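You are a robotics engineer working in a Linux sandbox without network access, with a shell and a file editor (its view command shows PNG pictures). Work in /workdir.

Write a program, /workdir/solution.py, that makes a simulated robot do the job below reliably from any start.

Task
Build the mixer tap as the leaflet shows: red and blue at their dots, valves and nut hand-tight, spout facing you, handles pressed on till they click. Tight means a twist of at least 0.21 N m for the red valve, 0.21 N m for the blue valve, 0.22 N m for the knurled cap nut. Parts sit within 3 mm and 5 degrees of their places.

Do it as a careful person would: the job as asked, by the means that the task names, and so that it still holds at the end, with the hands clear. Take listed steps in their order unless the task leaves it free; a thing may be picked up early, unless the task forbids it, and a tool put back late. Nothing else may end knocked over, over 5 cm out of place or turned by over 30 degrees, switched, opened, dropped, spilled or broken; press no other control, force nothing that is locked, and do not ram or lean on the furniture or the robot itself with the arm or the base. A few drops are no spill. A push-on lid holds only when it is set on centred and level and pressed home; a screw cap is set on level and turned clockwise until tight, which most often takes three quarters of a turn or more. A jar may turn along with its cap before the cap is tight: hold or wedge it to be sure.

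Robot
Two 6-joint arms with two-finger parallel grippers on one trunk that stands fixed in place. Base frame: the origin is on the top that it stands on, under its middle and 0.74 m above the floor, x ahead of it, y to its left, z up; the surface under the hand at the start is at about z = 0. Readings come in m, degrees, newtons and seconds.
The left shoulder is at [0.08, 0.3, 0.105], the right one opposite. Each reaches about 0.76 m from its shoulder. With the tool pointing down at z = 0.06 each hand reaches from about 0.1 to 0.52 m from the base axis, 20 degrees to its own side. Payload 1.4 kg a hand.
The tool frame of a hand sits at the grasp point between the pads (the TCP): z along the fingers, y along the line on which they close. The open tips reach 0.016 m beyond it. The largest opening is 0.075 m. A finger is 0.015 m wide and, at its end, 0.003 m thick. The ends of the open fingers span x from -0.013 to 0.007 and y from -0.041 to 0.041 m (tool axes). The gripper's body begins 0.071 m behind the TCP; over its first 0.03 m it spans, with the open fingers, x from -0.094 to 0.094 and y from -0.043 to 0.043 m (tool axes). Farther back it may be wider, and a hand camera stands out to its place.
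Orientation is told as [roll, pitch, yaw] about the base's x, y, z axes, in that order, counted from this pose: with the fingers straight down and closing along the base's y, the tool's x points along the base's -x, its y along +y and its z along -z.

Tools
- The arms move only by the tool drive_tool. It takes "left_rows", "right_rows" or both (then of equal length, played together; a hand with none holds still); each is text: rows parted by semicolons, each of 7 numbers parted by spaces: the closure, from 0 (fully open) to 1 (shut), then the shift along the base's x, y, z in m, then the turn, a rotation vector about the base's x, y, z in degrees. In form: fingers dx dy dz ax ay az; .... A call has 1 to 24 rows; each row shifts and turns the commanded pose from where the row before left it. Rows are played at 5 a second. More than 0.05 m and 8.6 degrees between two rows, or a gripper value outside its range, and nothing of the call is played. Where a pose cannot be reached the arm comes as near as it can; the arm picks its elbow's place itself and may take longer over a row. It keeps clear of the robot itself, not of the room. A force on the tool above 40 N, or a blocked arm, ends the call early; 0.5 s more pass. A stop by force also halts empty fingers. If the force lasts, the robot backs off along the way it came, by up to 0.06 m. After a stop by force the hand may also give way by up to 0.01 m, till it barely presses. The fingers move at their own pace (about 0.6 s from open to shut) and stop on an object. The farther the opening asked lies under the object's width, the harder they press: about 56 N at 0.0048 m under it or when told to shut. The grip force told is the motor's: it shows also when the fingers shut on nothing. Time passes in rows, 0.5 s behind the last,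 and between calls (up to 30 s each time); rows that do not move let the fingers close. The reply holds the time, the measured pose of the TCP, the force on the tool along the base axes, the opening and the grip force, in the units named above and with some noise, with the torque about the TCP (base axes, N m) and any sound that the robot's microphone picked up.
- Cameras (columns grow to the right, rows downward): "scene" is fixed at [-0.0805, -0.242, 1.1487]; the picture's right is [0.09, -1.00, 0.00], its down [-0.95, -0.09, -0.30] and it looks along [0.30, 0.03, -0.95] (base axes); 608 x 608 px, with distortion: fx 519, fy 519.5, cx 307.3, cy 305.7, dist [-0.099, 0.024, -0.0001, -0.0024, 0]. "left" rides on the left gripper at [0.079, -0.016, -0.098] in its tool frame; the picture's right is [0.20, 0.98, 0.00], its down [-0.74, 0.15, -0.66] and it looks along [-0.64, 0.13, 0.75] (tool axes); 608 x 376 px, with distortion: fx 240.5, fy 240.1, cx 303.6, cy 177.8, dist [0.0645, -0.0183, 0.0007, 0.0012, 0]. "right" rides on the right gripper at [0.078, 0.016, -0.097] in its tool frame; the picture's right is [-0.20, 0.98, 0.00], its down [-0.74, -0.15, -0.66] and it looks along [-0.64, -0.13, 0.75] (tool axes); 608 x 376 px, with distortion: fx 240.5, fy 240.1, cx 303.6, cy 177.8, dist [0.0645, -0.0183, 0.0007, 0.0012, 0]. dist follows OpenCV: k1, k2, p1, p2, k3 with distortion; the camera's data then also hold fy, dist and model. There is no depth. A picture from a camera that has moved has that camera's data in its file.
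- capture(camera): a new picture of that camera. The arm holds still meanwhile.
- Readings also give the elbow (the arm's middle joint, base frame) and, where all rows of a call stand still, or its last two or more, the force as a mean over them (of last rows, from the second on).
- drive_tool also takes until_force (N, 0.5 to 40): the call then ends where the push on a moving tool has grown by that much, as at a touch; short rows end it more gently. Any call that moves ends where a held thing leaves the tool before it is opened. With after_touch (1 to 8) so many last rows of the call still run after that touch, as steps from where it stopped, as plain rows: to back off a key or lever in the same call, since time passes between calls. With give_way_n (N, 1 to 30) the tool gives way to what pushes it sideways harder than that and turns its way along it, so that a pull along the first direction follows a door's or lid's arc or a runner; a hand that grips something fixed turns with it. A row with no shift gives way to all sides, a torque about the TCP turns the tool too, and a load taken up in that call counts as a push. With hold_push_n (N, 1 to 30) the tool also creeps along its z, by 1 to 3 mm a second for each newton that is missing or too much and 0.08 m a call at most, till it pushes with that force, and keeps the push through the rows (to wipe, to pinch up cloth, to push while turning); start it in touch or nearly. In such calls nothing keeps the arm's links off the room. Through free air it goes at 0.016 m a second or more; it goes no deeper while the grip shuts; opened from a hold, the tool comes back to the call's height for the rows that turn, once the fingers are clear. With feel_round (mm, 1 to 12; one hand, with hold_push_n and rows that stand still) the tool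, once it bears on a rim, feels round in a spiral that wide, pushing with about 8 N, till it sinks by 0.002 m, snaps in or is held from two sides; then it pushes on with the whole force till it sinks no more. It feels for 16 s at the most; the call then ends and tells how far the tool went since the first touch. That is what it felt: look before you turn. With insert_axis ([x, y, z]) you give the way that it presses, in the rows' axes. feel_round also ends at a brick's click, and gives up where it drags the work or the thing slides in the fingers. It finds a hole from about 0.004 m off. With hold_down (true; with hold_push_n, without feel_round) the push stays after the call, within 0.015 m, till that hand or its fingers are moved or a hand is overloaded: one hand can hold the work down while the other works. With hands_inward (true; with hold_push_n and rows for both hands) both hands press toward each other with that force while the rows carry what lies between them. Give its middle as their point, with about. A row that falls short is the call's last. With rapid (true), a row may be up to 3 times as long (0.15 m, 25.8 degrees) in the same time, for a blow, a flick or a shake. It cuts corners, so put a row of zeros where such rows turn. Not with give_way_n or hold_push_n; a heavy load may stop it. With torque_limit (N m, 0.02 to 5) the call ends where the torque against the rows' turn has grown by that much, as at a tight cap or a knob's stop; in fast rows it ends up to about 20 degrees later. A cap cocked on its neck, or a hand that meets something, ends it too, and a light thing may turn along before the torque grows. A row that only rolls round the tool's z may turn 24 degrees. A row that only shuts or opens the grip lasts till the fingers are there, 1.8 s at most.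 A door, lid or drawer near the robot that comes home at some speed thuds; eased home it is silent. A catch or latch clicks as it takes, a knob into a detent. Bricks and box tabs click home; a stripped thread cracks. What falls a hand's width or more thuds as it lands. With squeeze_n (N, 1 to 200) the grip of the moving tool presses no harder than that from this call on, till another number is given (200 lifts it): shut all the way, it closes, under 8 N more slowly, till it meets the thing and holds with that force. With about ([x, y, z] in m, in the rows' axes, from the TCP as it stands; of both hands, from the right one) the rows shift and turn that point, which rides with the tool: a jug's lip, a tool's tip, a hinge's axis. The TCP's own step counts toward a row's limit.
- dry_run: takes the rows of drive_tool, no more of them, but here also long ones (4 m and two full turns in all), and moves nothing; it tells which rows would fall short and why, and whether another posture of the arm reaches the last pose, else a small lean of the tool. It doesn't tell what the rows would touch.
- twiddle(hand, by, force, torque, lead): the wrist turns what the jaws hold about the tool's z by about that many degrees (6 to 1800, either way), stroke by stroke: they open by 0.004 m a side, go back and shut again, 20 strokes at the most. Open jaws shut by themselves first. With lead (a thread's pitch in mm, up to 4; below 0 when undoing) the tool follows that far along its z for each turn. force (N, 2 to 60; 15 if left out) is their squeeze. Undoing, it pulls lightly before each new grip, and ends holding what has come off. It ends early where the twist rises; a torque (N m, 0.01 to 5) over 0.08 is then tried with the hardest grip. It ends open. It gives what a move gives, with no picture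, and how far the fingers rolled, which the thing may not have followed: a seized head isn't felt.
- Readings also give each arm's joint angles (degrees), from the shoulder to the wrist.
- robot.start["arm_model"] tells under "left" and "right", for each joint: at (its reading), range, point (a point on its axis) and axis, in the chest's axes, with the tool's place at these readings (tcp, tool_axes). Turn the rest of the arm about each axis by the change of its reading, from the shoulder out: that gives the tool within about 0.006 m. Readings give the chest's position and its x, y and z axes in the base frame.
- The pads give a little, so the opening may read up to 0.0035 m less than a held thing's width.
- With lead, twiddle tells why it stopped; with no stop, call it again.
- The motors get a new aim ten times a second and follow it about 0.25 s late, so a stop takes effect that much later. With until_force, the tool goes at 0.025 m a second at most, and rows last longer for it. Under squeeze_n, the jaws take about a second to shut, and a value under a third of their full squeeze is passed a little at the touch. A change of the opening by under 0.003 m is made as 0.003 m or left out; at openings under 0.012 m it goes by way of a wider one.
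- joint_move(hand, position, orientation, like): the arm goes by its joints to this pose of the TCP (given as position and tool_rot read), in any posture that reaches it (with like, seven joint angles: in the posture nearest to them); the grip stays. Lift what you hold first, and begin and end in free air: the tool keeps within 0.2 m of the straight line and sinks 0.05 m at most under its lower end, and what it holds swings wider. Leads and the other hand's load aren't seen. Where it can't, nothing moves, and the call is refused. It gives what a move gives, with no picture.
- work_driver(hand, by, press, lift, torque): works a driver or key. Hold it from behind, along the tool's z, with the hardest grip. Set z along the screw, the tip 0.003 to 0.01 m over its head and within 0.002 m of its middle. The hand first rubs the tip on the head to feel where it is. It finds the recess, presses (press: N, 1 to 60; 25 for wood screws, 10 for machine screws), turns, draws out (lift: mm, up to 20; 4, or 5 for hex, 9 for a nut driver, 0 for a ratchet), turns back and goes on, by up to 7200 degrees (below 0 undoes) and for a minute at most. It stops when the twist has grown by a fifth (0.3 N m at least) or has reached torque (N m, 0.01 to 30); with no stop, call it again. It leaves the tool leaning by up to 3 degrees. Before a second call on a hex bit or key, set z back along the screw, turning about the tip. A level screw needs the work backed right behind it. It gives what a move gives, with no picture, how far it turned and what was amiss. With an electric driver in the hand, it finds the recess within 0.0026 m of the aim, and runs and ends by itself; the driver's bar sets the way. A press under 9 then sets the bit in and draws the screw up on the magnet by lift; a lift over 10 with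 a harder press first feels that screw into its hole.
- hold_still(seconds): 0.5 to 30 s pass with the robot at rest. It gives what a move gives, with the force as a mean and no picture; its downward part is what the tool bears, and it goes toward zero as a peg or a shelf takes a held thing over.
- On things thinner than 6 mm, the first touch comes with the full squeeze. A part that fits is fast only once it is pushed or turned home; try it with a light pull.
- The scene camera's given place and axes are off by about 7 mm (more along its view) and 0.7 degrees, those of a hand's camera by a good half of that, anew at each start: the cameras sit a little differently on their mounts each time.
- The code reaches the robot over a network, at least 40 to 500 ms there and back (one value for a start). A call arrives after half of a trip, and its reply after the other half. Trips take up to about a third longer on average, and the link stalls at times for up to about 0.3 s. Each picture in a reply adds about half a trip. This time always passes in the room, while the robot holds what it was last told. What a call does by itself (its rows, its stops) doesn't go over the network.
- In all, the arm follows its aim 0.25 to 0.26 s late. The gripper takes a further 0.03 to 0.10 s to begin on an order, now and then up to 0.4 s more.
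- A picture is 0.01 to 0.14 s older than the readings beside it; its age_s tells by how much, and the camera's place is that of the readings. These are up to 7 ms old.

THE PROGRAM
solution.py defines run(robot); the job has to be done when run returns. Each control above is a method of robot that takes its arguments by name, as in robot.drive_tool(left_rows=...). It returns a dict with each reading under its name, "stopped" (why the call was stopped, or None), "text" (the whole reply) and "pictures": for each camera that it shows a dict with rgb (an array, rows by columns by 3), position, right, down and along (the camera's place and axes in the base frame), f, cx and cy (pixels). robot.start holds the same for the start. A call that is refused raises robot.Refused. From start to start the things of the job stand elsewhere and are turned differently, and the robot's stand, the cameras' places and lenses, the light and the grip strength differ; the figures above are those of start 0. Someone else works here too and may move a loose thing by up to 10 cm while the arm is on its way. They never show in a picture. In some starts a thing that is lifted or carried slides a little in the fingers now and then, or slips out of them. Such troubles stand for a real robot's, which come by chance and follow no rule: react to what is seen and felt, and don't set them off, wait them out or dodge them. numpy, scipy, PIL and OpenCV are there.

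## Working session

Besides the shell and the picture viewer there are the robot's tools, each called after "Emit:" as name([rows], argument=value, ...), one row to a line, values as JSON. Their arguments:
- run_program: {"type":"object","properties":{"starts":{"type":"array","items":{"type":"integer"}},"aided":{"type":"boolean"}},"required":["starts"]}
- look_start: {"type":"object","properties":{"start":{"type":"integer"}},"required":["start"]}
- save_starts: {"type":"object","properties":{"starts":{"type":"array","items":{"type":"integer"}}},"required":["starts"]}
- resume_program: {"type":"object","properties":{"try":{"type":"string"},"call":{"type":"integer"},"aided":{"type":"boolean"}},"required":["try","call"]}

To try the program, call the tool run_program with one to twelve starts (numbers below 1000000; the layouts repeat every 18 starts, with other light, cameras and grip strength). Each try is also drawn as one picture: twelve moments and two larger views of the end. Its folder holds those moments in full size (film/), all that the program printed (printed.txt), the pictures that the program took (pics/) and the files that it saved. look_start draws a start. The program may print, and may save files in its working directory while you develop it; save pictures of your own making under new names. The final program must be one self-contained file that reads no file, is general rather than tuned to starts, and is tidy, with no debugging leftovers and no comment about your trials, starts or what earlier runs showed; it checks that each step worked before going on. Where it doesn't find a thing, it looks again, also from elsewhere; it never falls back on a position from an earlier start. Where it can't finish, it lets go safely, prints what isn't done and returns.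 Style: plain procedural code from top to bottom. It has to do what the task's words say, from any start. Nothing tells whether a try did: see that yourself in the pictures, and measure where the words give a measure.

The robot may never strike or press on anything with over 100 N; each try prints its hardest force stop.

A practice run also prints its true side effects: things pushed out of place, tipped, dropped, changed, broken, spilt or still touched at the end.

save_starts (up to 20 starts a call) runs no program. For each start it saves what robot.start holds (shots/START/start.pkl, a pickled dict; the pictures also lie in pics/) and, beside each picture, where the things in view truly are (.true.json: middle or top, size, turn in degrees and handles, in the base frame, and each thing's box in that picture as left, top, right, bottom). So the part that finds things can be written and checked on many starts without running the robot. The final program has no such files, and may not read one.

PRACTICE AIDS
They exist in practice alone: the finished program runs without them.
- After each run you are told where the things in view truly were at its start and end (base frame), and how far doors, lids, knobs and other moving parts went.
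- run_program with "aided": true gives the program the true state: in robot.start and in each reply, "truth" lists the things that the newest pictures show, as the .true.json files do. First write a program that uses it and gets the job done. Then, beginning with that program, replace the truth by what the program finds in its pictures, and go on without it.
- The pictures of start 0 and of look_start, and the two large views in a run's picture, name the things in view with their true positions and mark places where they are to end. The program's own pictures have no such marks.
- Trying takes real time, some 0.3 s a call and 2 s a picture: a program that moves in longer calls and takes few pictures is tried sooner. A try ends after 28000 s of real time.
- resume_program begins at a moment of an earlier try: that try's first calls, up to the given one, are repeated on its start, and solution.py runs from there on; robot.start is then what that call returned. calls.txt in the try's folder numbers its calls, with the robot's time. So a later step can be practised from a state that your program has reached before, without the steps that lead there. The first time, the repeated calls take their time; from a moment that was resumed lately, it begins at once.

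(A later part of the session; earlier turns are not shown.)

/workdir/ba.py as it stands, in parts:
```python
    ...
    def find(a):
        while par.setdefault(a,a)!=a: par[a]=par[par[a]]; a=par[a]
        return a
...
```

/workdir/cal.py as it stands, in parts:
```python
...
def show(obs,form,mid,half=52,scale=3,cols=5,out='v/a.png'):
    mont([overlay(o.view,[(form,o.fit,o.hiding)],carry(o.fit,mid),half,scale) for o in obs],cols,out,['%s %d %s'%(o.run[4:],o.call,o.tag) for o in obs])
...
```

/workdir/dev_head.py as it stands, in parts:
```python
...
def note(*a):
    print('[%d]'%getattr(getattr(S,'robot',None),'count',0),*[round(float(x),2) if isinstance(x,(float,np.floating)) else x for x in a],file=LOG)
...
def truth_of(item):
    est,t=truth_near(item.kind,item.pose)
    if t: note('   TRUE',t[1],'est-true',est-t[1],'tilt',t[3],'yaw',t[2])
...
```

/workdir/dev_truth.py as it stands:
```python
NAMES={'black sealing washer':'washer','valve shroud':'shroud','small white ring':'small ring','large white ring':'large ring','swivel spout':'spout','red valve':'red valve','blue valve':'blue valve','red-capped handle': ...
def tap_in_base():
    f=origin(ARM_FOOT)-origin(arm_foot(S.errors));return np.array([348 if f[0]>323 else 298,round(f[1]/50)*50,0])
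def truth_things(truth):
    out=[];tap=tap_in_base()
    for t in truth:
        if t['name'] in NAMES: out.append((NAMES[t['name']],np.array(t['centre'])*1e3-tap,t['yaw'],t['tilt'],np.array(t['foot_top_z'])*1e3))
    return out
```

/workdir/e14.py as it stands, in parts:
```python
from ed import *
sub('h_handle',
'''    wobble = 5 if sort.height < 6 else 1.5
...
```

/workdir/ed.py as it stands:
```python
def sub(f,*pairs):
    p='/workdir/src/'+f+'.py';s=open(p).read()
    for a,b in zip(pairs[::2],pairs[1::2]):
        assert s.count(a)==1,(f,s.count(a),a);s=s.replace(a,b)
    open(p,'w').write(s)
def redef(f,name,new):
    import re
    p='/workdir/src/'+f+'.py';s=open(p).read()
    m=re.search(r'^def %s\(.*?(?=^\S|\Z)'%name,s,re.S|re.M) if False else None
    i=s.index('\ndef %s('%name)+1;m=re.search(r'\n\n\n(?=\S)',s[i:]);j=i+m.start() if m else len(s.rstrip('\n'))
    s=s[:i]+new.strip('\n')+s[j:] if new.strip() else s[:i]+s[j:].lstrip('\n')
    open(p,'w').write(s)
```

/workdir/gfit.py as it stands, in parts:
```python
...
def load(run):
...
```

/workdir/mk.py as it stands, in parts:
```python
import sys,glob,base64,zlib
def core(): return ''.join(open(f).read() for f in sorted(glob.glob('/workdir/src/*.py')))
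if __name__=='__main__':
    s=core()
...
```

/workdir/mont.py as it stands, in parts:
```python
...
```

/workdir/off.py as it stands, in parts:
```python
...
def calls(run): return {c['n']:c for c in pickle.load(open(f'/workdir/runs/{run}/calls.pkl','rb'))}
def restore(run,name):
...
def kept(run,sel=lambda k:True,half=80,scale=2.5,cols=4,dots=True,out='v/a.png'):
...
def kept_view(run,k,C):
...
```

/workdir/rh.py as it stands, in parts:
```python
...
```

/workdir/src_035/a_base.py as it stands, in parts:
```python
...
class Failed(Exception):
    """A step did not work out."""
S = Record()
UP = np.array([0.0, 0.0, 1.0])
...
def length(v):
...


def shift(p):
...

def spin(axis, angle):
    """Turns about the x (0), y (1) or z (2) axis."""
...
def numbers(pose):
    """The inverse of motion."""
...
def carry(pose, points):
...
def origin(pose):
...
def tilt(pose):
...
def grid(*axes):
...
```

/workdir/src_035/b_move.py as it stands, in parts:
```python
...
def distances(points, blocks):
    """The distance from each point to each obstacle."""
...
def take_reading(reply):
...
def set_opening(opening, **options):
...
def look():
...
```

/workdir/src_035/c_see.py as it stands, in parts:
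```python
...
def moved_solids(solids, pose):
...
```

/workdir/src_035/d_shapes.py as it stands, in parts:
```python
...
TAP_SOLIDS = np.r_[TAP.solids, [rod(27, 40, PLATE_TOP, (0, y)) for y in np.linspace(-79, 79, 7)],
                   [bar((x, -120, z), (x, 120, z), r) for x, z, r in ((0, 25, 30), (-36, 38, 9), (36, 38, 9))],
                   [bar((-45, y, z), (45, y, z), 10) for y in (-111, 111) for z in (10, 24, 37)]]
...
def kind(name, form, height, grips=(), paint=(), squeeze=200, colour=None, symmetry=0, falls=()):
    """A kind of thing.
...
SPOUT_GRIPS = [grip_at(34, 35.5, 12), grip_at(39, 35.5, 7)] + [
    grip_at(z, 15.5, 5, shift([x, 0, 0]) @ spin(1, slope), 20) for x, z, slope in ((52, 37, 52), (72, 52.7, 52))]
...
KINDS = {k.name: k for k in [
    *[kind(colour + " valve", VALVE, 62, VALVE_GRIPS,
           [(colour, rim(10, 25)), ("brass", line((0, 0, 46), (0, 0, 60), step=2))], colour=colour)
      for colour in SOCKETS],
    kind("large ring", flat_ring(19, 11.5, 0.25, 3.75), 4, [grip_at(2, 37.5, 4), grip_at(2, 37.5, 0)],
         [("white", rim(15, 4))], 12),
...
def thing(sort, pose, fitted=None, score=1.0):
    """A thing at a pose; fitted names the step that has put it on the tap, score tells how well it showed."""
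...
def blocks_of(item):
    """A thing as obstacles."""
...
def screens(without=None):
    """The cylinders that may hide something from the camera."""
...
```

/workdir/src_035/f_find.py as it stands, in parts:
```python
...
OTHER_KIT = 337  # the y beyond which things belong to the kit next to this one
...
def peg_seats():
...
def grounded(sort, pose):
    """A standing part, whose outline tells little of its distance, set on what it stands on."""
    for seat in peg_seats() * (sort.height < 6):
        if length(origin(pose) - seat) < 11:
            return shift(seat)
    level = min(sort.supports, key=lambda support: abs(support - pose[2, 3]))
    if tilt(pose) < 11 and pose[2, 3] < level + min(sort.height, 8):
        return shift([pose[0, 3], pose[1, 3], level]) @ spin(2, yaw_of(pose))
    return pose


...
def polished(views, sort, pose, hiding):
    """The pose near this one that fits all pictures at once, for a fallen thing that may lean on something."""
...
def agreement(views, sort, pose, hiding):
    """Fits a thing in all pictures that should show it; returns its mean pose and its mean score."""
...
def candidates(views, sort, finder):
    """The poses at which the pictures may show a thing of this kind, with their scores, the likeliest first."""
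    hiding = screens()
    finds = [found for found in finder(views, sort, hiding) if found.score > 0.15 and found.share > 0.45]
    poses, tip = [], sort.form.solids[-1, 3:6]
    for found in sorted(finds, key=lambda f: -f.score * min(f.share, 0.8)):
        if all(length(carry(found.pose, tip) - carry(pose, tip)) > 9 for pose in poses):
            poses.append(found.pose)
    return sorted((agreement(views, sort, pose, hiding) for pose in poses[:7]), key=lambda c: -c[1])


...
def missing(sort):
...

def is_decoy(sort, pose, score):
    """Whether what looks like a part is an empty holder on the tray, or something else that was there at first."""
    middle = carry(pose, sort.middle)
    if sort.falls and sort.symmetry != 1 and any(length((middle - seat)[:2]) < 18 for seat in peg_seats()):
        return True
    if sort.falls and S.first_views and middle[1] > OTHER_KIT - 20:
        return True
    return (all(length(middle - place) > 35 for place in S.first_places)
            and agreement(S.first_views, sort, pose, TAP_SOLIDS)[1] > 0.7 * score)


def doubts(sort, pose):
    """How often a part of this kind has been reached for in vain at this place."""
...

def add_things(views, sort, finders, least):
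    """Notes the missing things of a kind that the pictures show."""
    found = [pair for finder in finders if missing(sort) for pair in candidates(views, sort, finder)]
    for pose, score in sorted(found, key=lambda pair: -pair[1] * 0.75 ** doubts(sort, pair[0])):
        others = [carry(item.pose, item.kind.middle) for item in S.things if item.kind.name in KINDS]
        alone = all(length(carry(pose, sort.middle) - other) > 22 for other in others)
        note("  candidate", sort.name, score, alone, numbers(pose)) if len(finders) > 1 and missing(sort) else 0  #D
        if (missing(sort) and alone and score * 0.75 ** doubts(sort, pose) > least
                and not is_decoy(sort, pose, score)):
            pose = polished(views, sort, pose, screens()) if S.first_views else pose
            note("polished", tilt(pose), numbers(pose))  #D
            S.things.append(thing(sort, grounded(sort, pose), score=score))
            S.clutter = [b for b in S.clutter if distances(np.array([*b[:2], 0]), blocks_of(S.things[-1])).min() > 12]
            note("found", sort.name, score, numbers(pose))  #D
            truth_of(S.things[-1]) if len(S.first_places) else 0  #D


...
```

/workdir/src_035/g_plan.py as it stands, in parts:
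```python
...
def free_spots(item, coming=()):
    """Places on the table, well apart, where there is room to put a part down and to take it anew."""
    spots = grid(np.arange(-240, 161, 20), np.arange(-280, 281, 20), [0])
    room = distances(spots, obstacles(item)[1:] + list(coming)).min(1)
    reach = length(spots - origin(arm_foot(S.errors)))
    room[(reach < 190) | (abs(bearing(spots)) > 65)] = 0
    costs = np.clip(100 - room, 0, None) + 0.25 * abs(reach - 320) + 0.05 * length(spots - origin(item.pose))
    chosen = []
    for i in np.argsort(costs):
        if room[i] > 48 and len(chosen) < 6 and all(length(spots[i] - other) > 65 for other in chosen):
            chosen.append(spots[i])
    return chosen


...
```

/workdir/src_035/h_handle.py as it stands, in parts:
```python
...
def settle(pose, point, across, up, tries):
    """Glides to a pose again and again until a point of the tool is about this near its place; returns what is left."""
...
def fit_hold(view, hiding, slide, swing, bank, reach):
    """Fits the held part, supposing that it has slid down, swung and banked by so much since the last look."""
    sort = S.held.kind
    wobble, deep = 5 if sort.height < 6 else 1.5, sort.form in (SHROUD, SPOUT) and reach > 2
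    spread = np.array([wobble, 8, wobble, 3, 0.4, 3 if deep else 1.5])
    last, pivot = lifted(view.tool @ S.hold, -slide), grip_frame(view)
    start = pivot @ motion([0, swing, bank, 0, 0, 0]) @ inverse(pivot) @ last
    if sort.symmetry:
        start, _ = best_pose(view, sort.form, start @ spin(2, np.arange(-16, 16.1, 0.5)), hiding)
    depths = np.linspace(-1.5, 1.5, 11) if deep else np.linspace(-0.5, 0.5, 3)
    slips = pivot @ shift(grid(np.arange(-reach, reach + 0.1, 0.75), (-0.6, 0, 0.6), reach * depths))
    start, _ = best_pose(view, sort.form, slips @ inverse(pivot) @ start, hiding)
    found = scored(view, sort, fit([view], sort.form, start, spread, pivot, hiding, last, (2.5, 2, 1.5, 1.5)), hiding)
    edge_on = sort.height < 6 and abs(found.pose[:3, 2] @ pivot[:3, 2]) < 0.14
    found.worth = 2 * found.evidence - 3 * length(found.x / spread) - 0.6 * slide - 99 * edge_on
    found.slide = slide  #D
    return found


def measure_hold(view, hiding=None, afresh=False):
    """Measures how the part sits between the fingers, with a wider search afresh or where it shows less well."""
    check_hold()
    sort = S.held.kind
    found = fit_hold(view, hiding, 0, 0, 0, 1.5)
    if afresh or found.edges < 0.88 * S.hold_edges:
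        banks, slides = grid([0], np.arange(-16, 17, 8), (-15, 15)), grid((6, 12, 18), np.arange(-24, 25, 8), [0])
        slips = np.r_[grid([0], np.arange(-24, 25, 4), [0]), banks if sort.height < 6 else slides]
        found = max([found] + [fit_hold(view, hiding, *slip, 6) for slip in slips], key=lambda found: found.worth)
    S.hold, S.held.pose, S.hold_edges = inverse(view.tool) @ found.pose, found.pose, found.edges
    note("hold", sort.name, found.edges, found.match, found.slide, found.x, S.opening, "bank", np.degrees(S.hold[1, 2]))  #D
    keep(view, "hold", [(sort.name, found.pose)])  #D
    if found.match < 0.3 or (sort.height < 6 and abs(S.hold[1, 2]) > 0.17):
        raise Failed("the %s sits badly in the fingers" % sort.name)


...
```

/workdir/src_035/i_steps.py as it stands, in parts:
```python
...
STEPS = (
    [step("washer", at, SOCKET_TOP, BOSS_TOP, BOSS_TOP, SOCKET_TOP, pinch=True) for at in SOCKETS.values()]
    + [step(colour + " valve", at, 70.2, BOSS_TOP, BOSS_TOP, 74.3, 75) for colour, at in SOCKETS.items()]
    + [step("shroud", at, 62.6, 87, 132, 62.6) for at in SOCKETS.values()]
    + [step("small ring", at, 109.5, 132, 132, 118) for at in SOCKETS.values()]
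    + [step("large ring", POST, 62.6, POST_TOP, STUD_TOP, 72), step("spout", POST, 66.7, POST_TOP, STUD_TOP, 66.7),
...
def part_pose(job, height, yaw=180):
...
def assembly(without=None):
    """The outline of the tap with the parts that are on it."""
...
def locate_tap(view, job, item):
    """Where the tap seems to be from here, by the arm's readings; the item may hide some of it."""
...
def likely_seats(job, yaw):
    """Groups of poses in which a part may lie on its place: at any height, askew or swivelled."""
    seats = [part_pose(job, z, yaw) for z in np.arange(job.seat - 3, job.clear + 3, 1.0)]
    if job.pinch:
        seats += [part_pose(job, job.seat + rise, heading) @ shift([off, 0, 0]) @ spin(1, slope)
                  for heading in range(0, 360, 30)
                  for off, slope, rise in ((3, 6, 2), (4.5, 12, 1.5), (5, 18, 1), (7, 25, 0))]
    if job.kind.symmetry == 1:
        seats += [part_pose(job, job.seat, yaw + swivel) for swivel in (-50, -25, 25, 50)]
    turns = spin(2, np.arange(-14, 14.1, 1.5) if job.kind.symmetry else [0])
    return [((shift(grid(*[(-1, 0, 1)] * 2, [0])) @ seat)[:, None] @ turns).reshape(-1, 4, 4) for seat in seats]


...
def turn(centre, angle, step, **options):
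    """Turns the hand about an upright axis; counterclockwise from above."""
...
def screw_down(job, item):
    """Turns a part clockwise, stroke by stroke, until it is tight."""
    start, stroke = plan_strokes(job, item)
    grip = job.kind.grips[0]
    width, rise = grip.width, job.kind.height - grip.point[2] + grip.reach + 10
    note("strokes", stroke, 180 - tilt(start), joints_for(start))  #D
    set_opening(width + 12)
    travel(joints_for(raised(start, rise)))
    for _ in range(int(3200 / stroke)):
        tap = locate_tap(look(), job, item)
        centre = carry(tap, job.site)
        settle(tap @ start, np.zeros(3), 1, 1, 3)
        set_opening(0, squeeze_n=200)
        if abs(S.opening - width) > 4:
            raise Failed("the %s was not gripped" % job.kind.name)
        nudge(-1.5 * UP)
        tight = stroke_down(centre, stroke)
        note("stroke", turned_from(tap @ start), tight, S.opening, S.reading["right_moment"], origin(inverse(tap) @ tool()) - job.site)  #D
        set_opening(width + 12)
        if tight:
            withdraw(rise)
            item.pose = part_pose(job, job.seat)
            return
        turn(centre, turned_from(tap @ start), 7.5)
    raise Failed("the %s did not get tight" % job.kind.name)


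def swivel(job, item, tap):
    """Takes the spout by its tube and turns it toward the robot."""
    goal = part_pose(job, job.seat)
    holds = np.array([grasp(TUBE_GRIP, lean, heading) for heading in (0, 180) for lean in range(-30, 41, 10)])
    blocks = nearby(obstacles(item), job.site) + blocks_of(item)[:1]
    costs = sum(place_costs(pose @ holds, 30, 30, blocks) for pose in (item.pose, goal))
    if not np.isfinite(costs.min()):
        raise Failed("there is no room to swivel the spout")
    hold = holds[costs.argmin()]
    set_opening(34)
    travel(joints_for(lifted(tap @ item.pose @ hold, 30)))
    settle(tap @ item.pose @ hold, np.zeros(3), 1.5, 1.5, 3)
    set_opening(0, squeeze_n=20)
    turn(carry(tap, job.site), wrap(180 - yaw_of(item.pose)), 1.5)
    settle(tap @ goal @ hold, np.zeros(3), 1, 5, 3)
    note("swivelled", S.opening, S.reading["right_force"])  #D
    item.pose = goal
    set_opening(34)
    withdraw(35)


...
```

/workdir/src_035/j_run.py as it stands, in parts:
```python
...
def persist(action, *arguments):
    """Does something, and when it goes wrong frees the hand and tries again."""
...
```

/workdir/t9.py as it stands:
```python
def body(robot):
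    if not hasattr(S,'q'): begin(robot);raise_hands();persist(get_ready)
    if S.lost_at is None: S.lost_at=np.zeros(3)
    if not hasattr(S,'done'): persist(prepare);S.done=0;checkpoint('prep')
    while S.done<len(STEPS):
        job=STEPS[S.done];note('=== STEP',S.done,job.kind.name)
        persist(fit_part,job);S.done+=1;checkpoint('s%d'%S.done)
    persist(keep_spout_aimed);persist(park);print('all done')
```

View /workdir/v/a.png

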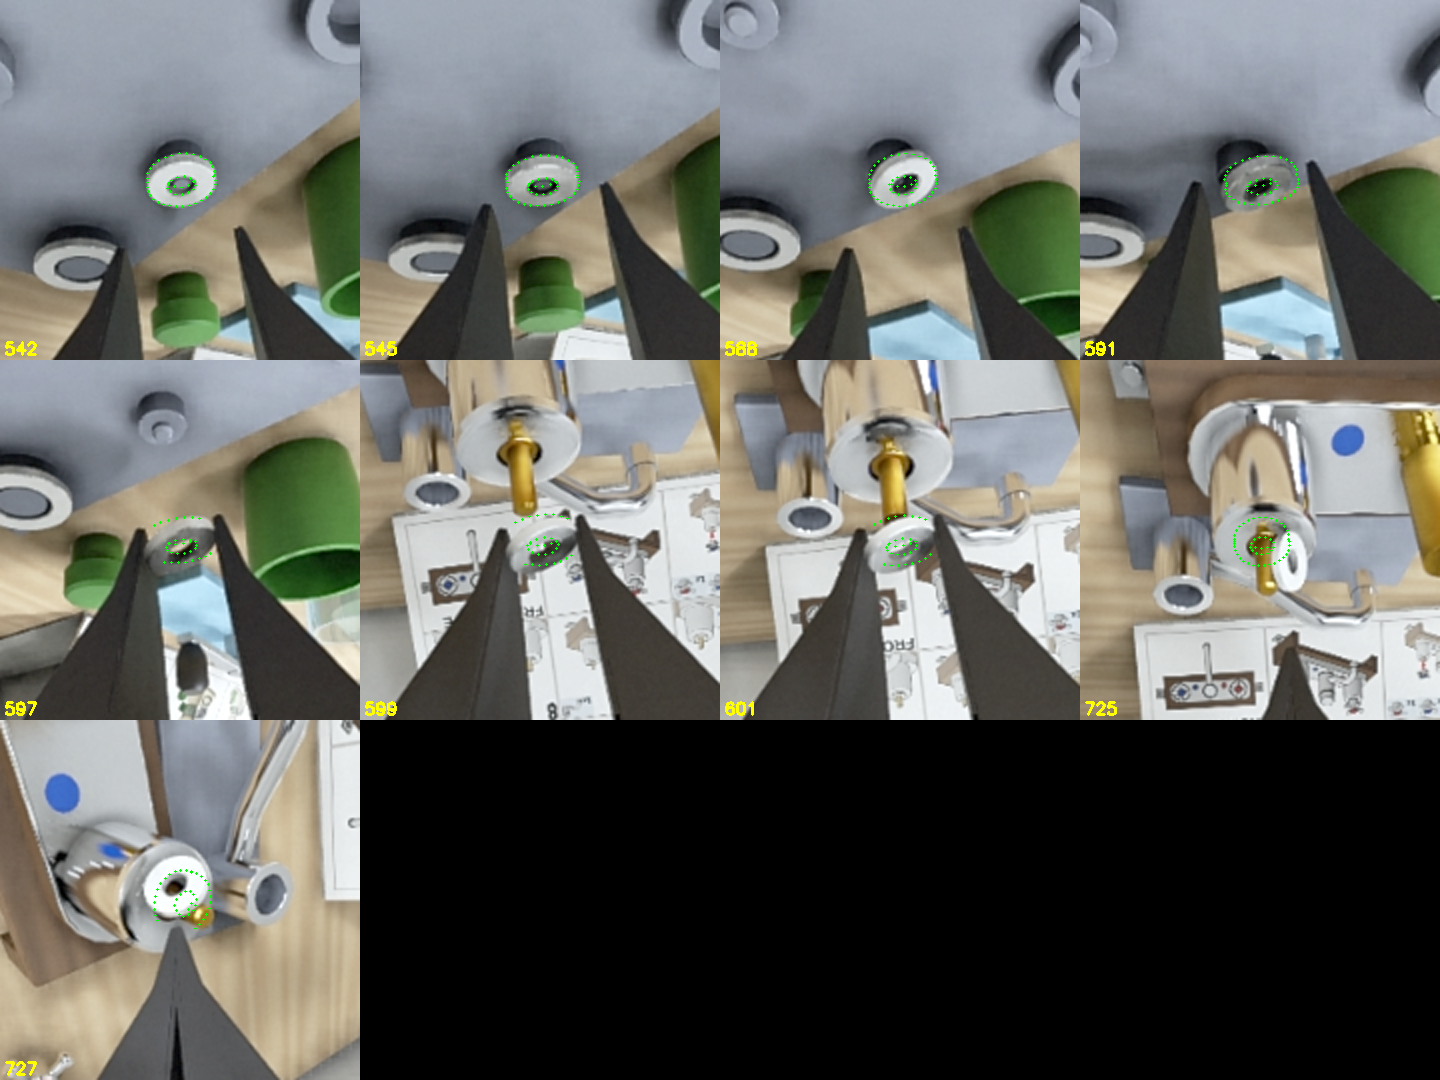

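```bash
cd /workdir && export OMP_NUM_THREADS=1; cat hb.py off.py t14.py; python rh.py 'large ring' 030 032 036 | head -12;  python rh.py 'washer' 030 032 036 | head -12
```

```text
# replays looks before and after each grip against the truth
exec(open('/workdir/off.py').read())
WIDE=lambda j:False
exec(os.environ.get('X',''))
def episodes(run,names):
    C=calls(run);K=pickle.load(open(f'runs/{run}/kept.pkl','rb'));taps={k['call']:k['items'][0][1] for k in K if k['tag']=='tap'};E=[];last=None
    for k in K:
        if k['tag'] not in ('inspect','hold'): continue
        if k['tag']=='inspect' and (last!='inspect' or len(E[-1])==2): E.append([])
        last=k['tag'];k['tap']=taps.get(k['call'])
        if E: E[-1].append(k)
    return C,[e for e in E if len(e)>2 and (not names or e[0]['items'][0][0].endswith(names))]
def replay(run,names):
    global LOG,look,set_opening,keep,check_hold
    LOG=io.StringIO();keep=lambda *a:0;check_hold=lambda:0;S.tried=[];C,E=episodes(run,names);out=[]
    for e in E:
        sort=KINDS[e[0]['items'][0][0]];item=None
        for j,k in enumerate(e):
            v=kept_view(run,k,C);S.robot=Record(truth=k['truth'],count=k['call']);look=lambda:v;ok='';hid=None
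            me=min((i for i in S.things if i.kind is sort),key=lambda i:length(origin(i.pose)-origin(k['items'][0][1])))
            if item is None: item=me;item.pose=grounded(sort,item.pose);S.held=None
            else: S.things=[item if i is me else i for i in S.things]
            item.fitted=False
            try:
                if j<2: inspect(item,j==0);P=item.pose
                else:
                    if j==2:
                        g=max(n for n,c in C.items() if n<k['call'] and 'squeeze_n' in c['kw']);take_reading(C[g-1]['reply']);set_opening=lambda *a,**kw:take_reading(C[g]['reply'])
                        shut_on(item,min(sort.grips,key=lambda r:abs(r.width-C[g]['reply']['right_opening']*1e3)));v=kept_view(run,k,C);S.things=[item if i.kind is sort and np.allclose(i.pose,me.pose) else i for i in S.things]
                    hid=None if k['tap'] is None else moved_solids(assembly(item).solids,k['tap']);S.hold_edges=np.inf if WIDE(j) else S.hold_edges;measure_hold(v,hid);P=v.tool@S.hold
            except Failed: ok='FAILED';P=item.pose if j<2 or not S.held else v.tool@S.hold
            T=np.eye(4) if k['tap'] is None else k['tap'];est,t=truth_near(sort,inverse(T)@P)
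            if t: out.append(dict(run=run,call=k['call'],j=j,name=sort.name,e=est-t[1],tilt=tilt(inverse(T)@P),true=t[3],depth=(est-t[1])@unit(est-origin(inverse(T)@v.eye)),tap=k['tap'] is not None,ok=ok,line=LOG.getvalue().split('\n')[-2].split(sort.name)[-1],im=overlay(v,[(sort.form,P,hid)],carry(P,sort.middle),50 if sort.height<6 else 75,3.2 if sort.height<6 else 2.1)))
            if ok and j<3: break
    return out
if __name__=='__main__':
    import multiprocessing as mp,re
    runs=sorted(r.split('/')[-1] for p in sys.argv[1].split(',') for r in glob.glob('runs/%s*'%p));names=tuple(sys.argv[2].split(',')) if len(sys.argv)>2 and sys.argv[2] else None
    lim=float(sys.argv[3]) if len(sys.argv)>3 else 2.2
    with mp.Pool(2) as p: R=sum(p.starmap(replay,[(r,names) for r in runs]),[])
    for n in dict.fromkeys(r['name'] if 'ring' in r['name'] else r['name'].split()[-1] for r in R):
        for lab,sel in (('look2',lambda r:r['j']==1),('first',lambda r:r['j']==3),('attap',lambda r:r['tap'])):
            Q=[r for r in R if r['name'].endswith(n) and sel(r) and abs(r['tilt']-r['true'])<90 and length(r['e'])<25]
            if Q:
                x=np.array([[length(r['e'][:2]),r['e'][2],r['depth'],r['tilt']-r['true']] for r in Q])
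                print('%-10s %s n %d xy med %.1f p90 %.1f max %.1f | z %.1f sd %.1f | depth %.1f sd %.1f | tilt sd %.1f | failed %d'%(n,lab,len(x),*np.percentile(x[:,0],[50,90,100]),np.median(x[:,1]),x[:,1].std(),np.median(x[:,2]),x[:,2].std(),x[:,3].std(),sum(bool(r['ok']) for r in Q)))
    bad=[r for r in R if (r['tap'] and abs(r['tilt']-r['true'])<90 and (length(r['e'][:2])>lim or abs(r['tilt']-r['true'])>5))];seen={};show=[]
    for r in bad:
        k=(r['run'],r['name']);seen[k]=seen.get(k,0)+1
        if seen[k]<=2: show.append(r)
    for r in show[:int(os.environ.get('SHOW',15))]: print(r['run'][-2:],r['call'],r['j'],r['name'],r['e'].round(1),'%.0f/%d'%(r['tilt'],r['true']),re.sub(' +',' ',r['line']),r['ok'])
    if show: mont([r['im'] for r in show[:15]],5,'v/a.png',['%s %d'%(r['run'][-2:],r['call']) for r in show[:15]])
# offline helpers: exec(open('off.py').read())
import mk,sys,json,glob
exec(compile(mk.core()+open('/workdir/dev_head.py').read(),'core','exec'))
from mont import mont
LOG=sys.stdout
def calls(run): return {c['n']:c for c in pickle.load(open(f'/workdir/runs/{run}/calls.pkl','rb'))}
def restore(run,name):
    S.held=None;S.things=[];S.unknown=85;S.leaflet=leaflet_blocks(shift([190,0,0]),330);S.table_tone=0;S.clutter=[];S.lost_at=np.zeros(3);S.tried=[];S.chance=np.random.default_rng(0)
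    n,d=Un(open(f'/workdir/runs/{run}/cp_{name}.pkl','rb')).load();vars(S).update(d);return n
def load_view(run,n,C=None):
    C=C or calls(run);k=n
    while 'right_position' not in C[k]['reply']: k-=1
    take_reading(C[k]['reply']);pic=dict(C[n]['reply']['pictures']['right']);fs=sorted(glob.glob(f'/workdir/runs/{run}/pics/*_right.png'),key=lambda f:int(f.split('/')[-1].split('_')[0]));sh=shots(C);pic['rgb']=cv2.imread(fs[len(fs)-len(sh)+sh.index(n)])[:,:,::-1]
    v=make_view(pic,S.q,S.opening);v.call=n;return v
def shots(C): return [n for n,c in C.items() if c['name']=='capture' and 'right' in c['reply']['pictures']]
def overlay(v,items,ctr=None,half=70,scale=4,gamma=.7,mask=False):
    im=((v.rgb/255.)**gamma*255).astype('uint8')
    if mask: im[v.free==0]//=2
    if ctr is None: o=np.zeros(2)
    else:
        m=np.clip(project(v,np.array(ctr,float)),-200,800).astype(int);o=m-half;im=np.pad(im,((400,600),(400,400),(0,0)))[o[1]+400:o[1]+400+2*half,o[0]+400:o[0]+400+2*half]
    im=cv2.resize(im,None,fx=scale,fy=scale,interpolation=cv2.INTER_CUBIC)
    for k,(form,pose,*scr) in enumerate(items):
        for u in (project(v,seen_outline(v,form,pose,scr[0] if scr else None)[0])-o+.5)*scale-.5: cv2.circle(im,(int(round(u[0])),int(round(u[1]))),1 if scale>1.5 else 0,[(0,255,0),(255,0,255),(0,255,255),(255,255,0)][k%4],-1)
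    return im
def kept(run,sel=lambda k:True,half=80,scale=2.5,cols=4,dots=True,out='v/a.png'):
    C=calls(run);ims=[];lab=[]
    for k in pickle.load(open(f'/workdir/runs/{run}/kept.pkl','rb')):
        if not sel(k): continue
        v=kept_view(run,k,C);items=[(assembly() if n=='tap' else KINDS[n].form,p) for n,p in k['items']]
        n,p=k['items'][0]
        ims.append(overlay(v,items*dots,None,scale=1.3)[:340] if n=='tap' and half<100 else overlay(v,items*dots,carry(p,[0,0,90] if n=='tap' else KINDS[n].middle),half,scale));lab.append('%d %s'%(k['call'],k['tag']))
    mont(ims,cols,out,lab)
def kept_view(run,k,C):
    if getattr(S,'tone_of',None)!=run:
        f=sorted(glob.glob(f'/workdir/runs/{run}/cp_*.pkl'));S.table_tone=Un(open(f[0] if 'cal' not in f[0] else f[1],'rb')).load()[1]['table_tone'] if f else np.array([.2,-.4,5]);S.tone_of=run
    S.errors=C[k['call']]['errors'];S.foot_guess=C[k['call']]['foot'];AK={**KINDS,'tray':TRAY,'rest':REST}
    S.things=[Record(kind=AK[n],pose=p,fitted=f) for n,p,f in k['things']];return load_view(run,k['call'],C)
def fit_dims(build,x0,obs,free=None,reaches=(4,3,2,1.5,1.5,1.2,1.2),sx=1.0):
    """obs: list of [view,pose,spread,hiding]; joint fit of dimensions and poses"""
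    x=np.array(x0,float);free=list(range(len(x))) if free is None else free;pri=[o[1] for o in obs]
    for reach in reaches:
        H=np.eye(len(free))/sx**2;g=(np.array(x0,float)-x)[free]/sx**2;form=build(x);res=[]
        for o,p0 in zip(obs,pri):
            v=o[0];f=fit([v],form,o[1],o[2],None,o[3],p0,(reach,reach));o[1]=f.pose
            P,W=seen_outline(v,form,f.pose,o[3])
            if len(P)<8: continue
            uv,n=normals(v,P,W);gap,w=nearest_edges(v,uv,n,reach);res+=list(gap[w>.5]);w=w/(1+(3*gap/reach)**2)/.6
            J=[]
            for i in free:
                y=x.copy();y[i]+=.002;Q=seen_outline(v,build(y),f.pose,o[3])[0]
                d=length(P[:,None]-Q[None]);k=d.argmin(1);J.append(((project(v,Q[k])-uv)*n).sum(1)/.002*(d.min(1)<.02))
            piv=shift(origin(f.pose));K=((project(v,carry(piv@motion(.01*np.eye(6))@inverse(piv),P))-uv)*n).sum(2)/.01
            J=np.array(J);A=np.linalg.inv((K*w)@K.T+np.diag(1/np.array(o[2],float)**2));B=(J*w)@K.T
            H+=(J*w)@J.T-B@A@B.T;g+=J@(w*gap)
        x[free]+=np.linalg.solve(H,g)
    print('dims',x,'sd',np.sqrt(np.diag(np.linalg.inv(H))),'median gap',np.median(np.abs(res)).round(2),len(res));return x
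exec(open('/workdir/t9.py').read().split('def body')[0])
def body(robot):
    take_reading(robot.start);S.closure=1-S.opening/75
    S.things=[i for i in S.things if i.kind.name!='washer'];S.held=None;S.tried=[]
    for p in ([-118,80.3,0],[-57.3,133.3,0]): S.things.append(thing(KINDS['washer'],shift(p),score=.8))
    for job in STEPS[:2]: note('=== STEP');persist(fit_part,job)
0.43 0.74 5.01 1.41 0.8 1.0 036_start202 630
0.48 0.68 -2.36 1.41 1.6 1.0 036_start203 546
0.52 0.67 0.94 1.43 1.6 1.0 036_start217 580
0.53 0.71 37.1 0.93 0.7 1.0 030_start41/ 593
0.53 0.72 -3.03 2.54 1.1 2.0 036_start217 716
0.53 0.8 37.1 0.56 1.3 2.0 030_start41/ 677
0.54 0.75 0.38 0.99 0.8 1.0 032_start59/ 1034
0.56 0.78 37.2 0.84 0.8 1.0 030_start54/ 714
0.56 0.86 -2.97 1.82 0.4 1.0 036_start210 537
0.57 0.77 0.13 1.31 0.7 0.0 036_start203 627
0.58 0.72 -0.12 1.34 0.8 1.0 036_start203 624
0.59 0.77 7.25 2.05 0.3 1.0 036_start216 1137
0.52 0.63 -1.11 0.27 0.6 1.0 036_start207 141
0.57 0.73 -1.31 0.89 1.1 2.0 036_start207 135
0.6 0.67 1.52 0.87 4.6 12.0 032_start61/ 209
0.61 0.67 0.26 0.28 0.7 2.0 032_start61/ 242
0.61 0.69 0.09 0.67 0.4 1.0 032_start61/ 253
0.61 0.72 0.38 1.78 1.0 2.0 036_start204 115
0.61 0.76 33.5 0.81 0.3 1.0 030_start42/ 115
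0.61 0.81 33.6 0.37 0.4 1.0 030_start49/ 121
0.62 0.75 0.26 0.4 3.4 1.0 032_start61/ 191
0.62 0.75 1.83 1.45 1.1 3.0 036_start204 146
0.62 0.77 33.5 0.76 0.7 1.0 030_start48/ 144
0.62 0.78 -0.09 1.32 0.9 2.0 036_start217 205
```

```bash
cd /workdir && export OMP_NUM_THREADS=1; cat > dbg1.py <<'EOF'
exec(open('off.py').read())
run='036_start200';restore(run,'s9');C=calls(run);K=pickle.load(open(f'runs/{run}/kept.pkl','rb'))
k0=[k for k in K if k['call']==607 and k['tag']=='hold'][0];kt=[k for k in K if k['call']==609 and k['tag']=='tap'][0]
v=kept_view(run,kt,C);S.held=[i for i in S.things if i.kind.name=='spout'][0];S.hold=k0['hold'];S.grip=SPOUT_GRIPS[0]
hid=moved_solids(assembly(S.held).solids,kt['items'][0][1])
for slip in np.r_[grid([0], np.arange(-24, 25, 4), [0]),grid((6, 12, 18), np.arange(-24, 25, 8), [0])]:
    f=fit_hold(v,hid,*slip,6)
    if f.worth>20 or f.count==0: print(slip,f.count,round(f.match,2),round(f.edges,2),round(f.worth,1),f.x)
EOF
python dbg1.py; grep -h "hold small\|hold large\|hold washer" runs/036_*/log.txt | awk '{for(i=3;i<=NF;i++) if($i ~ /^-?[0-9.]+$/){print $i, $3,$1; break}}' | sort -n | head -14
```

```text
[0. 0. 0.] 147 0.9 0.68 34.1 [-1.05 -0.09 -1.59 -0.25 -0.29  2.21]
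[0. 4. 0.] 149 0.48 0.55 25.0 [-1.95  3.11 -0.96  0.43  0.03  0.82]
[ 0. 20.  0.] 0 0.0 0.62 36.8 [0. 0. 0. 0. 0. 0.]
[ 0. 24.  0.] 144 0.78 0.65 35.9 [-0.15  0.19 -0.59 -0.2  -0.19  1.73]
0.2 small [601]
0.3 small [599]
0.33 small [519]
0.37 small [597]
0.38 small [485]
0.38 small [521]
0.41 small [515]
0.43 large [630]
0.43 small [540]
0.44 small [1019]
0.46 small [521]
0.47 small [444]
0.47 small [519]
0.47 small [523]
```

```bash
cd /workdir && cat > e15.py <<'EOF'
from ed import *
redef('f_find','is_decoy','''
def is_vacant(sort, pose):
    """Whether a part could be here: not in another part, nor, if of chrome, on a ring's peg or in the other kit."""
    middle = carry(pose, sort.middle)
    if any(length(middle - carry(item.pose, item.kind.middle)) < 22 for item in S.things if item.kind.name in KINDS):
        return False
    on_peg = sort.symmetry != 1 and any(length((middle - seat)[:2]) < 18 for seat in peg_seats())
    return not (sort.falls and (on_peg or middle[1] > OTHER_KIT - 20))
''')
redef('f_find','add_things','''
def belief(sort, pose, score):
    """The score of a find, less where a reach was in vain and where something else showed as much at first."""
    decoy = (all(length(carry(pose, sort.middle) - place) > 35 for place in S.first_places)
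             and agreement(S.first_views, sort, pose, TAP_SOLIDS)[1] > 0.7 * score)
    return score * 0.75 ** doubts(sort, pose) * (0.5 if decoy else 1)


def add_things(views, sort, finders, least):
    """Notes the missing things of a kind that the pictures show."""
    finds = [find for finder in finders if missing(sort) for find in candidates(views, sort, finder)]
    [note("  candidate", sort.name, score, numbers(pose)) for pose, score in finds if len(finders) > 1]  #D
    finds = [(belief(sort, pose, score), pose, score) for pose, score in finds if score > least]
    for credit, pose, score in sorted(finds, key=lambda find: -find[0]):
        if missing(sort) and credit > least and is_vacant(sort, pose):
            pose = polished(views, sort, pose, screens()) if S.first_views else pose
            note("polished", tilt(pose), numbers(pose))  #D
            S.things.append(thing(sort, grounded(sort, pose), score=score))
            S.clutter = [b for b in S.clutter if distances(np.array([*b[:2], 0]), blocks_of(S.things[-1])).min() > 12]
            note("found", sort.name, score, credit, numbers(pose))  #D
            truth_of(S.things[-1]) if len(S.first_places) else 0  #D
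''')
sub('f_find','''    finds = [found for found in finder(views, sort, hiding) if found.score > 0.15 and found.share > 0.45]
''','''    finds = [found for found in finder(views, sort, hiding)
             if found.score > 0.15 and found.share > 0.45 and is_vacant(sort, found.pose)]
''','''    for seat in peg_seats() * (sort.height < 6):
        if length(origin(pose) - seat) < 11:
            return shift(seat)
    level = min(sort.supports, key=lambda support: abs(support - pose[2, 3]))
    if tilt(pose) < 11 and pose[2, 3] < level + min(sort.height, 8):
''','''    if tilt(pose) > 11:
        return pose
    for seat in peg_seats() * (sort.height < 6):
        if length(origin(pose) - seat) < 11:
            return shift(seat)
    level = min(sort.supports, key=lambda support: abs(support - pose[2, 3]))
    if pose[2, 3] < level + min(sort.height, 8):
''')
sub('h_handle','- 0.6 * slide - 99 * edge_on','- 0.6 * slide - 99 * (edge_on or not found.count)',
'''    if found.match < 0.3 or (sort.height < 6 and abs(S.hold[1, 2]) > 0.17):
''','''    askew = abs(S.hold[1, 2]) > 0.17 or (hiding is not None and found.edges < 0.45 - 0.05 * len(S.tried))
    if found.match < 0.3 or (sort.height < 6 and askew):
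''')
sub('g_plan','(reach < 190)','(reach < 210)')
sub('i_steps','''    if job.kind.symmetry == 1:
        seats += [part_pose(job, job.seat, yaw + swivel)''','''    elif job.kind.height < 6:
        hole, outer = job.kind.radii
        for heading, slope in grid(range(0, 360, 15), (50, 62, 74)):
            cos, sin = np.cos(np.radians(slope)), np.sin(np.radians(slope))
            foot = shift([hole - 0.6 + outer * cos, 0, outer * sin])
            seats.append(part_pose(job, job.seat, heading) @ foot @ spin(1, slope))
    if job.kind.symmetry == 1:
        seats += [part_pose(job, job.seat, yaw + swivel)''',
'at any height, askew or swivelled.','at any height, askew, leaning on its pin or swivelled.',
'''        tap = locate_tap(look(), job, item)
        centre = carry(tap, job.site)
        settle(tap @ start, np.zeros(3), 1, 1, 3)
        set_opening(0, squeeze_n=200)
''','''        centre = carry(locate_tap(look(), job, item), job.site + start[2, 3] * UP)
        tap = shift(centre - job.site - start[2, 3] * UP)
        if length(settle(tap @ start, np.zeros(3), 1, 1, 4)) > 5:
            raise Failed("the fingers did not get round the %s" % job.kind.name)
        set_opening(0, squeeze_n=200)
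''','turn(carry(tap, job.site), wrap','turn(carry(tap, job.site + 100 * UP), wrap')
EOF
python e15.py; export OMP_NUM_THREADS=1; cat d2.py | head -30; python - <<'EOF'
exec(open('/workdir/off.py').read())
print({k:v.radii for k,v in KINDS.items()})
EOF
grep -n "is_decoy" src/*.py *.py | grep -v "^solution\|^final\|^e1"
```

```text
exec(open('off.py').read());exec(open('dev_truth.py').read())
if len(sys.argv)<3: LOG=io.StringIO()
run=sys.argv[1]
restore(run,'cal');n0=Un(open(f'runs/{run}/cp_cal.pkl','rb')).load()[0];C=calls(run);vs=[load_view(run,n,C) for n in shots(C) if n<=n0 or run<'020']
T={}
for c in C.values():
    for t in c['reply'].get('truth') or []:
        if c['n']<=n0 or run<'020': T[(t['name'],tuple(t['centre']))]=t
TT=truth_things(T.values());t0=time.time()
take_stock(vs,1);o=[]
for sort in KINDS.values():
    o+=['MISSING '+sort.name]*missing(sort)
    for i in known(sort.name):
        p=carry(i.pose,sort.middle if sort.name!='spout' else [54.5,0,37]);d=min([length((t[1]-p)) for t in TT if t[0]==sort.name]+[999])
        if d>5: o.append('%s off %.0f %s'%(sort.name,d,p.round()))
S.unknown=0;S.robot=Record(count=max(C))
if run<'020': os.chdir('runs/'+run);checkpoint('det')
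print(run,'%.0fs'%(time.time()-t0),o)
{'red valve': array([8.5, 8.6]), 'blue valve': array([8.5, 8.6]), 'large ring': array([11.5, 19. ]), 'small ring': array([ 4.5,  4.6, 11. , 11.1]), 'washer': array([12.2, 12.3, 16.8]), 'spout': array([11.5, 17.5]), 'red handle': array([8.5]), 'blue handle': array([8.5]), 'shroud': array([ 7.7, 20.3]), 'nut': array([15.8])}
e7.py:21:redef('f_find','add_things','''def is_decoy(sort, pose, score):
e7.py:43:                and not is_decoy(sort, pose, score)):
```

```bash
cd /workdir && export OMP_NUM_THREADS=1 OPENBLAS_NUM_THREADS=1; python - <<'EOF'
from ed import *
sub('i_steps','hole, outer = job.kind.radii\n','hole, outer = job.kind.radii[[0, -1]]\n')
EOF
ls -d runs/036_* | sed 's#runs/##' | xargs -P2 -n1 python d2.py; grep -n "checkpoint s[5-9]" runs/036_start206/log.txt
```

```text
036_start200 44s []
036_start201 44s []
036_start203 44s ['red valve off 8 [-34. 326.  12.]']
036_start202 46s []
036_start204 45s []
036_start205 46s []
036_start206 44s []
036_start207 45s []
036_start210 42s []
036_start213 39s []
036_start216 39s []
036_start217 156s ['spout off 5 [ 97. -26.  19.]']
430:[453] checkpoint s5
496:[506] checkpoint s6
534:[538] checkpoint s7
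```

```bash
cd /workdir && cat > t15.py <<'EOF'
def body(robot):
    take_reading(robot.start);S.closure=1;robot.count=722
    S.things=[i for i in S.things if i.kind.name!='small ring' or i.fitted];S.held=None;S.tried=[];S.lost_at=STEPS[7].site
    for job in STEPS[7:8]: note('=== STEP');persist(fit_part,job)
EOF
python mk.py t15.py runs/036_start206/cp_s7.pkl; sed -n 719,723p runs/036_start206/calls.txt
```

```text
719 1143.5 s drive_tool
720 1143.8 s capture
721 1146.8 s drive_tool
722 1147.1 s capture
723 1152.1 s capture
```

Emit:
resume_program(try="036_start206", call=721, aided=true)

```text
start 206: the program ran to its end; ended at 1206 s after 42 calls; force stops 0; side effects: none; picture: runs/037_start206/film.png
truly, at the start (base frame, m): black sealing washer middle [0.258, 0.122, 0.021], turned -90.0 degrees; valve shroud middle [0.187, -0.341, 0.023], turned -73.0 degrees; small white ring middle [0.393, 0.122, 0.02], turned -90.0 degrees; large white ring middle [0.458, 0.122, 0.02], turned -90.0 degrees; black sealing washer middle [0.258, 0.058, 0.021], turned -90.0 degrees; valve shroud middle [0.441, -0.382, 0.023], turned 28.0 degrees; small white ring middle [0.393, 0.058, 0.02], turned -90.0 degrees; large white ring middle [0.458, 0.058, 0.02], turned -90.0 degrees; swivel spout middle [0.448, -0.215, 0.045], turned 174.0 degrees; red valve middle [0.325, 0.122, 0.041], turned -90.0 degrees; red-capped handle middle [0.289, -0.343, 0.014], turned 24.0 degrees; blue valve middle [0.365, -0.004, 0.016], turned 2.0 degrees; blue-capped handle middle [0.288, -0.448, 0.014], turned 27.0 degrees; knurled cap nut middle [0.237, -0.259, 0.011], turned -135.0 degrees; clear juice cup middle [0.368, 0.285, 0.026], turned -90.0 degrees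; crank middle [0.478, 0.329, 0.039], turned -90.0 degrees
truly, at the end (base frame, m): valve shroud middle [0.348, -0.225, 0.086], turned -94.0 degrees; small white ring middle [0.348, -0.226, 0.112], turned -55.0 degrees; large white ring middle [0.457, 0.122, 0.02], turned -90.0 degrees; valve shroud middle [0.349, -0.074, 0.086], turned 81.0 degrees; small white ring middle [0.348, -0.074, 0.112], turned -100.0 degrees; large white ring middle [0.457, 0.058, 0.02], turned -90.0 degrees; swivel spout middle [0.448, -0.215, 0.045], turned 174.0 degrees; red valve middle [0.348, -0.074, 0.101], turned -126.0 degrees; red-capped handle middle [0.289, -0.343, 0.014], turned 24.0 degrees; blue valve middle [0.348, -0.226, 0.101], turned -136.0 degrees; knurled cap nut middle [0.237, -0.259, 0.011], turned -135.0 degrees; juicer stand middle [0.348, 0.475, 0.058], turned -90.0 degrees; clear juice cup middle [0.368, 0.285, 0.026], turned -90.0 degrees; grey spout rest middle [0.449, -0.205, 0.023], turned -96.0 degrees; crank middle [0.478, 0.329, 0.039], turned -90.0 degrees; brown auger middle [0.253, 0.29, 0.048], turned -90.0 degrees
Trouble: the small ring does not sit in its place
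calls 764 real 54 cpu 3
```

```bash
cd /workdir && python st.py 036 | cut -c1-150; cat > pk.py <<'EOF'
import sys,re,glob,numpy as np
num=lambda t:[float(x) for x in re.findall(r'-?\d+\.?\d*(?:e-?\d+)?',t)]
R=[]
for run in sys.argv[2:]:
  for f in sorted(glob.glob(f'runs/{run}_*/log.txt')):
    st='';e=None
    for l in open(f):
        b=l.split('] ',1)[-1].strip()
        if b.startswith('=== STEP'): st=b
        if sys.argv[1] not in st: continue
        if b.startswith('HELD'): e=np.array(num(b)[:3])
        if b.startswith('peck '): p=np.array(num(b)[2:5])-e
        if b.startswith('pecked'): s=np.array(num(b)[:3]);R.append((np.hypot(*p[:2]),np.hypot(*(s-e)[:2]),(s-e)[2],s[2]))
R=np.array(sorted(R))
for lo,hi in ((0,.7),(.7,1.2),(1.2,1.6),(1.6,2),(2,2.5),(2.5,3),(3,4),(4,9)):
    m=R[(R[:,0]>=lo)&(R[:,0]<hi)];print(lo,hi,len(m),'true z:',np.sort(m[:,2]).round(1))
EOF
python pk.py handle 030 032 036
```

```text
0 washer pecks 1 1 1 1 1 1 1 2 2 1 1 1 | open 32.8-33.7 | xy err med 1.0 max 2.6 depth 1.2 tilt sd 0.8 | 200:84/0 201:84/0 202:84/0 203:84/0 204:84/0 
1 washer pecks 1 1 1 1 1 1 3 1 1 1 1 1 | open 32.7-33.6 | xy err med 1.3 max 2.4 depth 1.6 tilt sd 0.9 | 200:84/0 201:84/0 202:84/0 203:84/0 204:84/0 
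2 red valve pecks 2 1 1 1 1 2 1 1 1 1 1 1 | open 28.7-29.8 | xy err med 0.8 max 2.1 depth 0.4 tilt sd 1.3 | 200:105/0 201:105/0 202:105/0 203:105/0 20
3 blue valve pecks 1 2 1 1 1 2 1 1 2 1 1 1 | open 28.7-29.7 | xy err med 0.9 max 1.5 depth 0.2 tilt sd 1.1 | 200:105/0 201:105/0 202:105/0 203:105/0 2
4 shroud pecks 1 2 1 2 1 3 4 1 1 2 1 1 | open 41.6-43.1 | xy err med 0.6 max 1.7 depth -0.7 tilt sd 0.6 | 200:86/0 201:86/0 202:86/0 203:86/0 204:86/0
5 shroud pecks 1 3 2 3 1 1 3 1 1 3 2 1 | open 41.5-42.9 | xy err med 0.7 max 3.7 depth -0.3 tilt sd 0.9 | 200:86/0 201:86/0 202:86/0 203:86/0 204:86/0
6 small ring pecks 1 2 1 1 1 3 1 2 1 1 1 1 | open 19.9-21.3 | xy err med 1.3 max 2.8 depth 1.6 tilt sd 0.9 | 200:112/0 201:112/0 202:112/0 203:112/0 2
7 small ring pecks 1 1 1 1 1 1 1 1 1 1 2 1 | open 19.4-21.5 | xy err med 1.2 max 2.4 depth 1.6 tilt sd 42.7 | 200:112/0 201:112/0 202:2/0 203:112/0 20
8 large ring pecks 1 1 1 1 1 1 1 1 1 1 1 | open 36.1-37.4 | xy err med 1.2 max 1.8 depth 1.3 tilt sd 0.5 | 200:65/0 201:65/0 202:65/0 203:65/0 204:65/
9 spout pecks 1 1 1 1 1 1 1 1 1 1 1 | open 34.7-35.3 | xy err med 1.7 max 4.3 depth 0.6 tilt sd 1.3 | 200:26/14 201:102/2 202:102/2 203:102/2 204:102/
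10 large ring pecks 1 1 1 1 1 1 1 1 1 2 1 | open 35.3-37.1 | xy err med 1.4 max 2.5 depth 1.2 tilt sd 0.5 | 200:117/2 201:117/2 202:117/2 203:117/2 20
11 nut pecks 2 1 1 1 1 1 1 1 7 0 2 | open 0.0-34.8 | xy err med 1.4 max 3.4 depth 0.9 tilt sd 0.6 | 200:138/0 201:138/0 202:138/0 203:138/0 204:138/0 
12 red handle pecks 1 1 1 2 2 2 1 8 1 1 | open 48.8-49.1 | xy err med 1.7 max 3.1 depth 1.4 tilt sd 1.2 | 200:129/0 201:129/0 202:129/0 203:129/0 204:
13 blue handle pecks 4 1 1 2 16 2 1 1 3 1 | open 48.8-49.2 | xy err med 1.1 max 2.6 depth 0.2 tilt sd 1.3 | 200:129/0 201:129/0 202:129/0 203:129/0 20
0 0.7 19 true z: [-9.7 -8.9 -8.7 -8.5 -8.1 -8.1 -7.7 -7.6 -7.5 -7.4 -7.2 -7.  -7.  -6.1
 -6.1 -1.9 -1.4 -1.3 -1. ]
0.7 1.2 21 true z: [-9.5 -9.5 -9.1 -9.1 -8.9 -8.9 -8.8 -8.6 -8.6 -8.6 -8.4 -8.3 -8.  -7.5
 -6.6 -6.2 -2.  -1.7 -1.2 -0.8 -0.6]
1.2 1.6 7 true z: [-9.3 -7.7 -7.2 -1.9 -0.9 -0.3 -0.1]
1.6 2 12 true z: [-9.2 -9.1 -9.  -6.8 -5.9 -1.4 -1.  -0.8 -0.1  0.   0.1  0.4]
2 2.5 10 true z: [-8.3 -8.1 -7.4 -7.1 -2.8 -0.8 -0.   0.   0.3  0.4]
2.5 3 6 true z: [-7.1 -2.2 -0.6 -0.4 -0.3  0.1]
3 4 6 true z: [-9.3 -0.4 -0.3  0.1  0.4  1.4]
4 9 4 true z: [-0.4 -0.3  0.4  0.4]
```

```bash
cd /workdir && python mk.py t9.py && cp -r src src_038
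```

```text
(no output)
```

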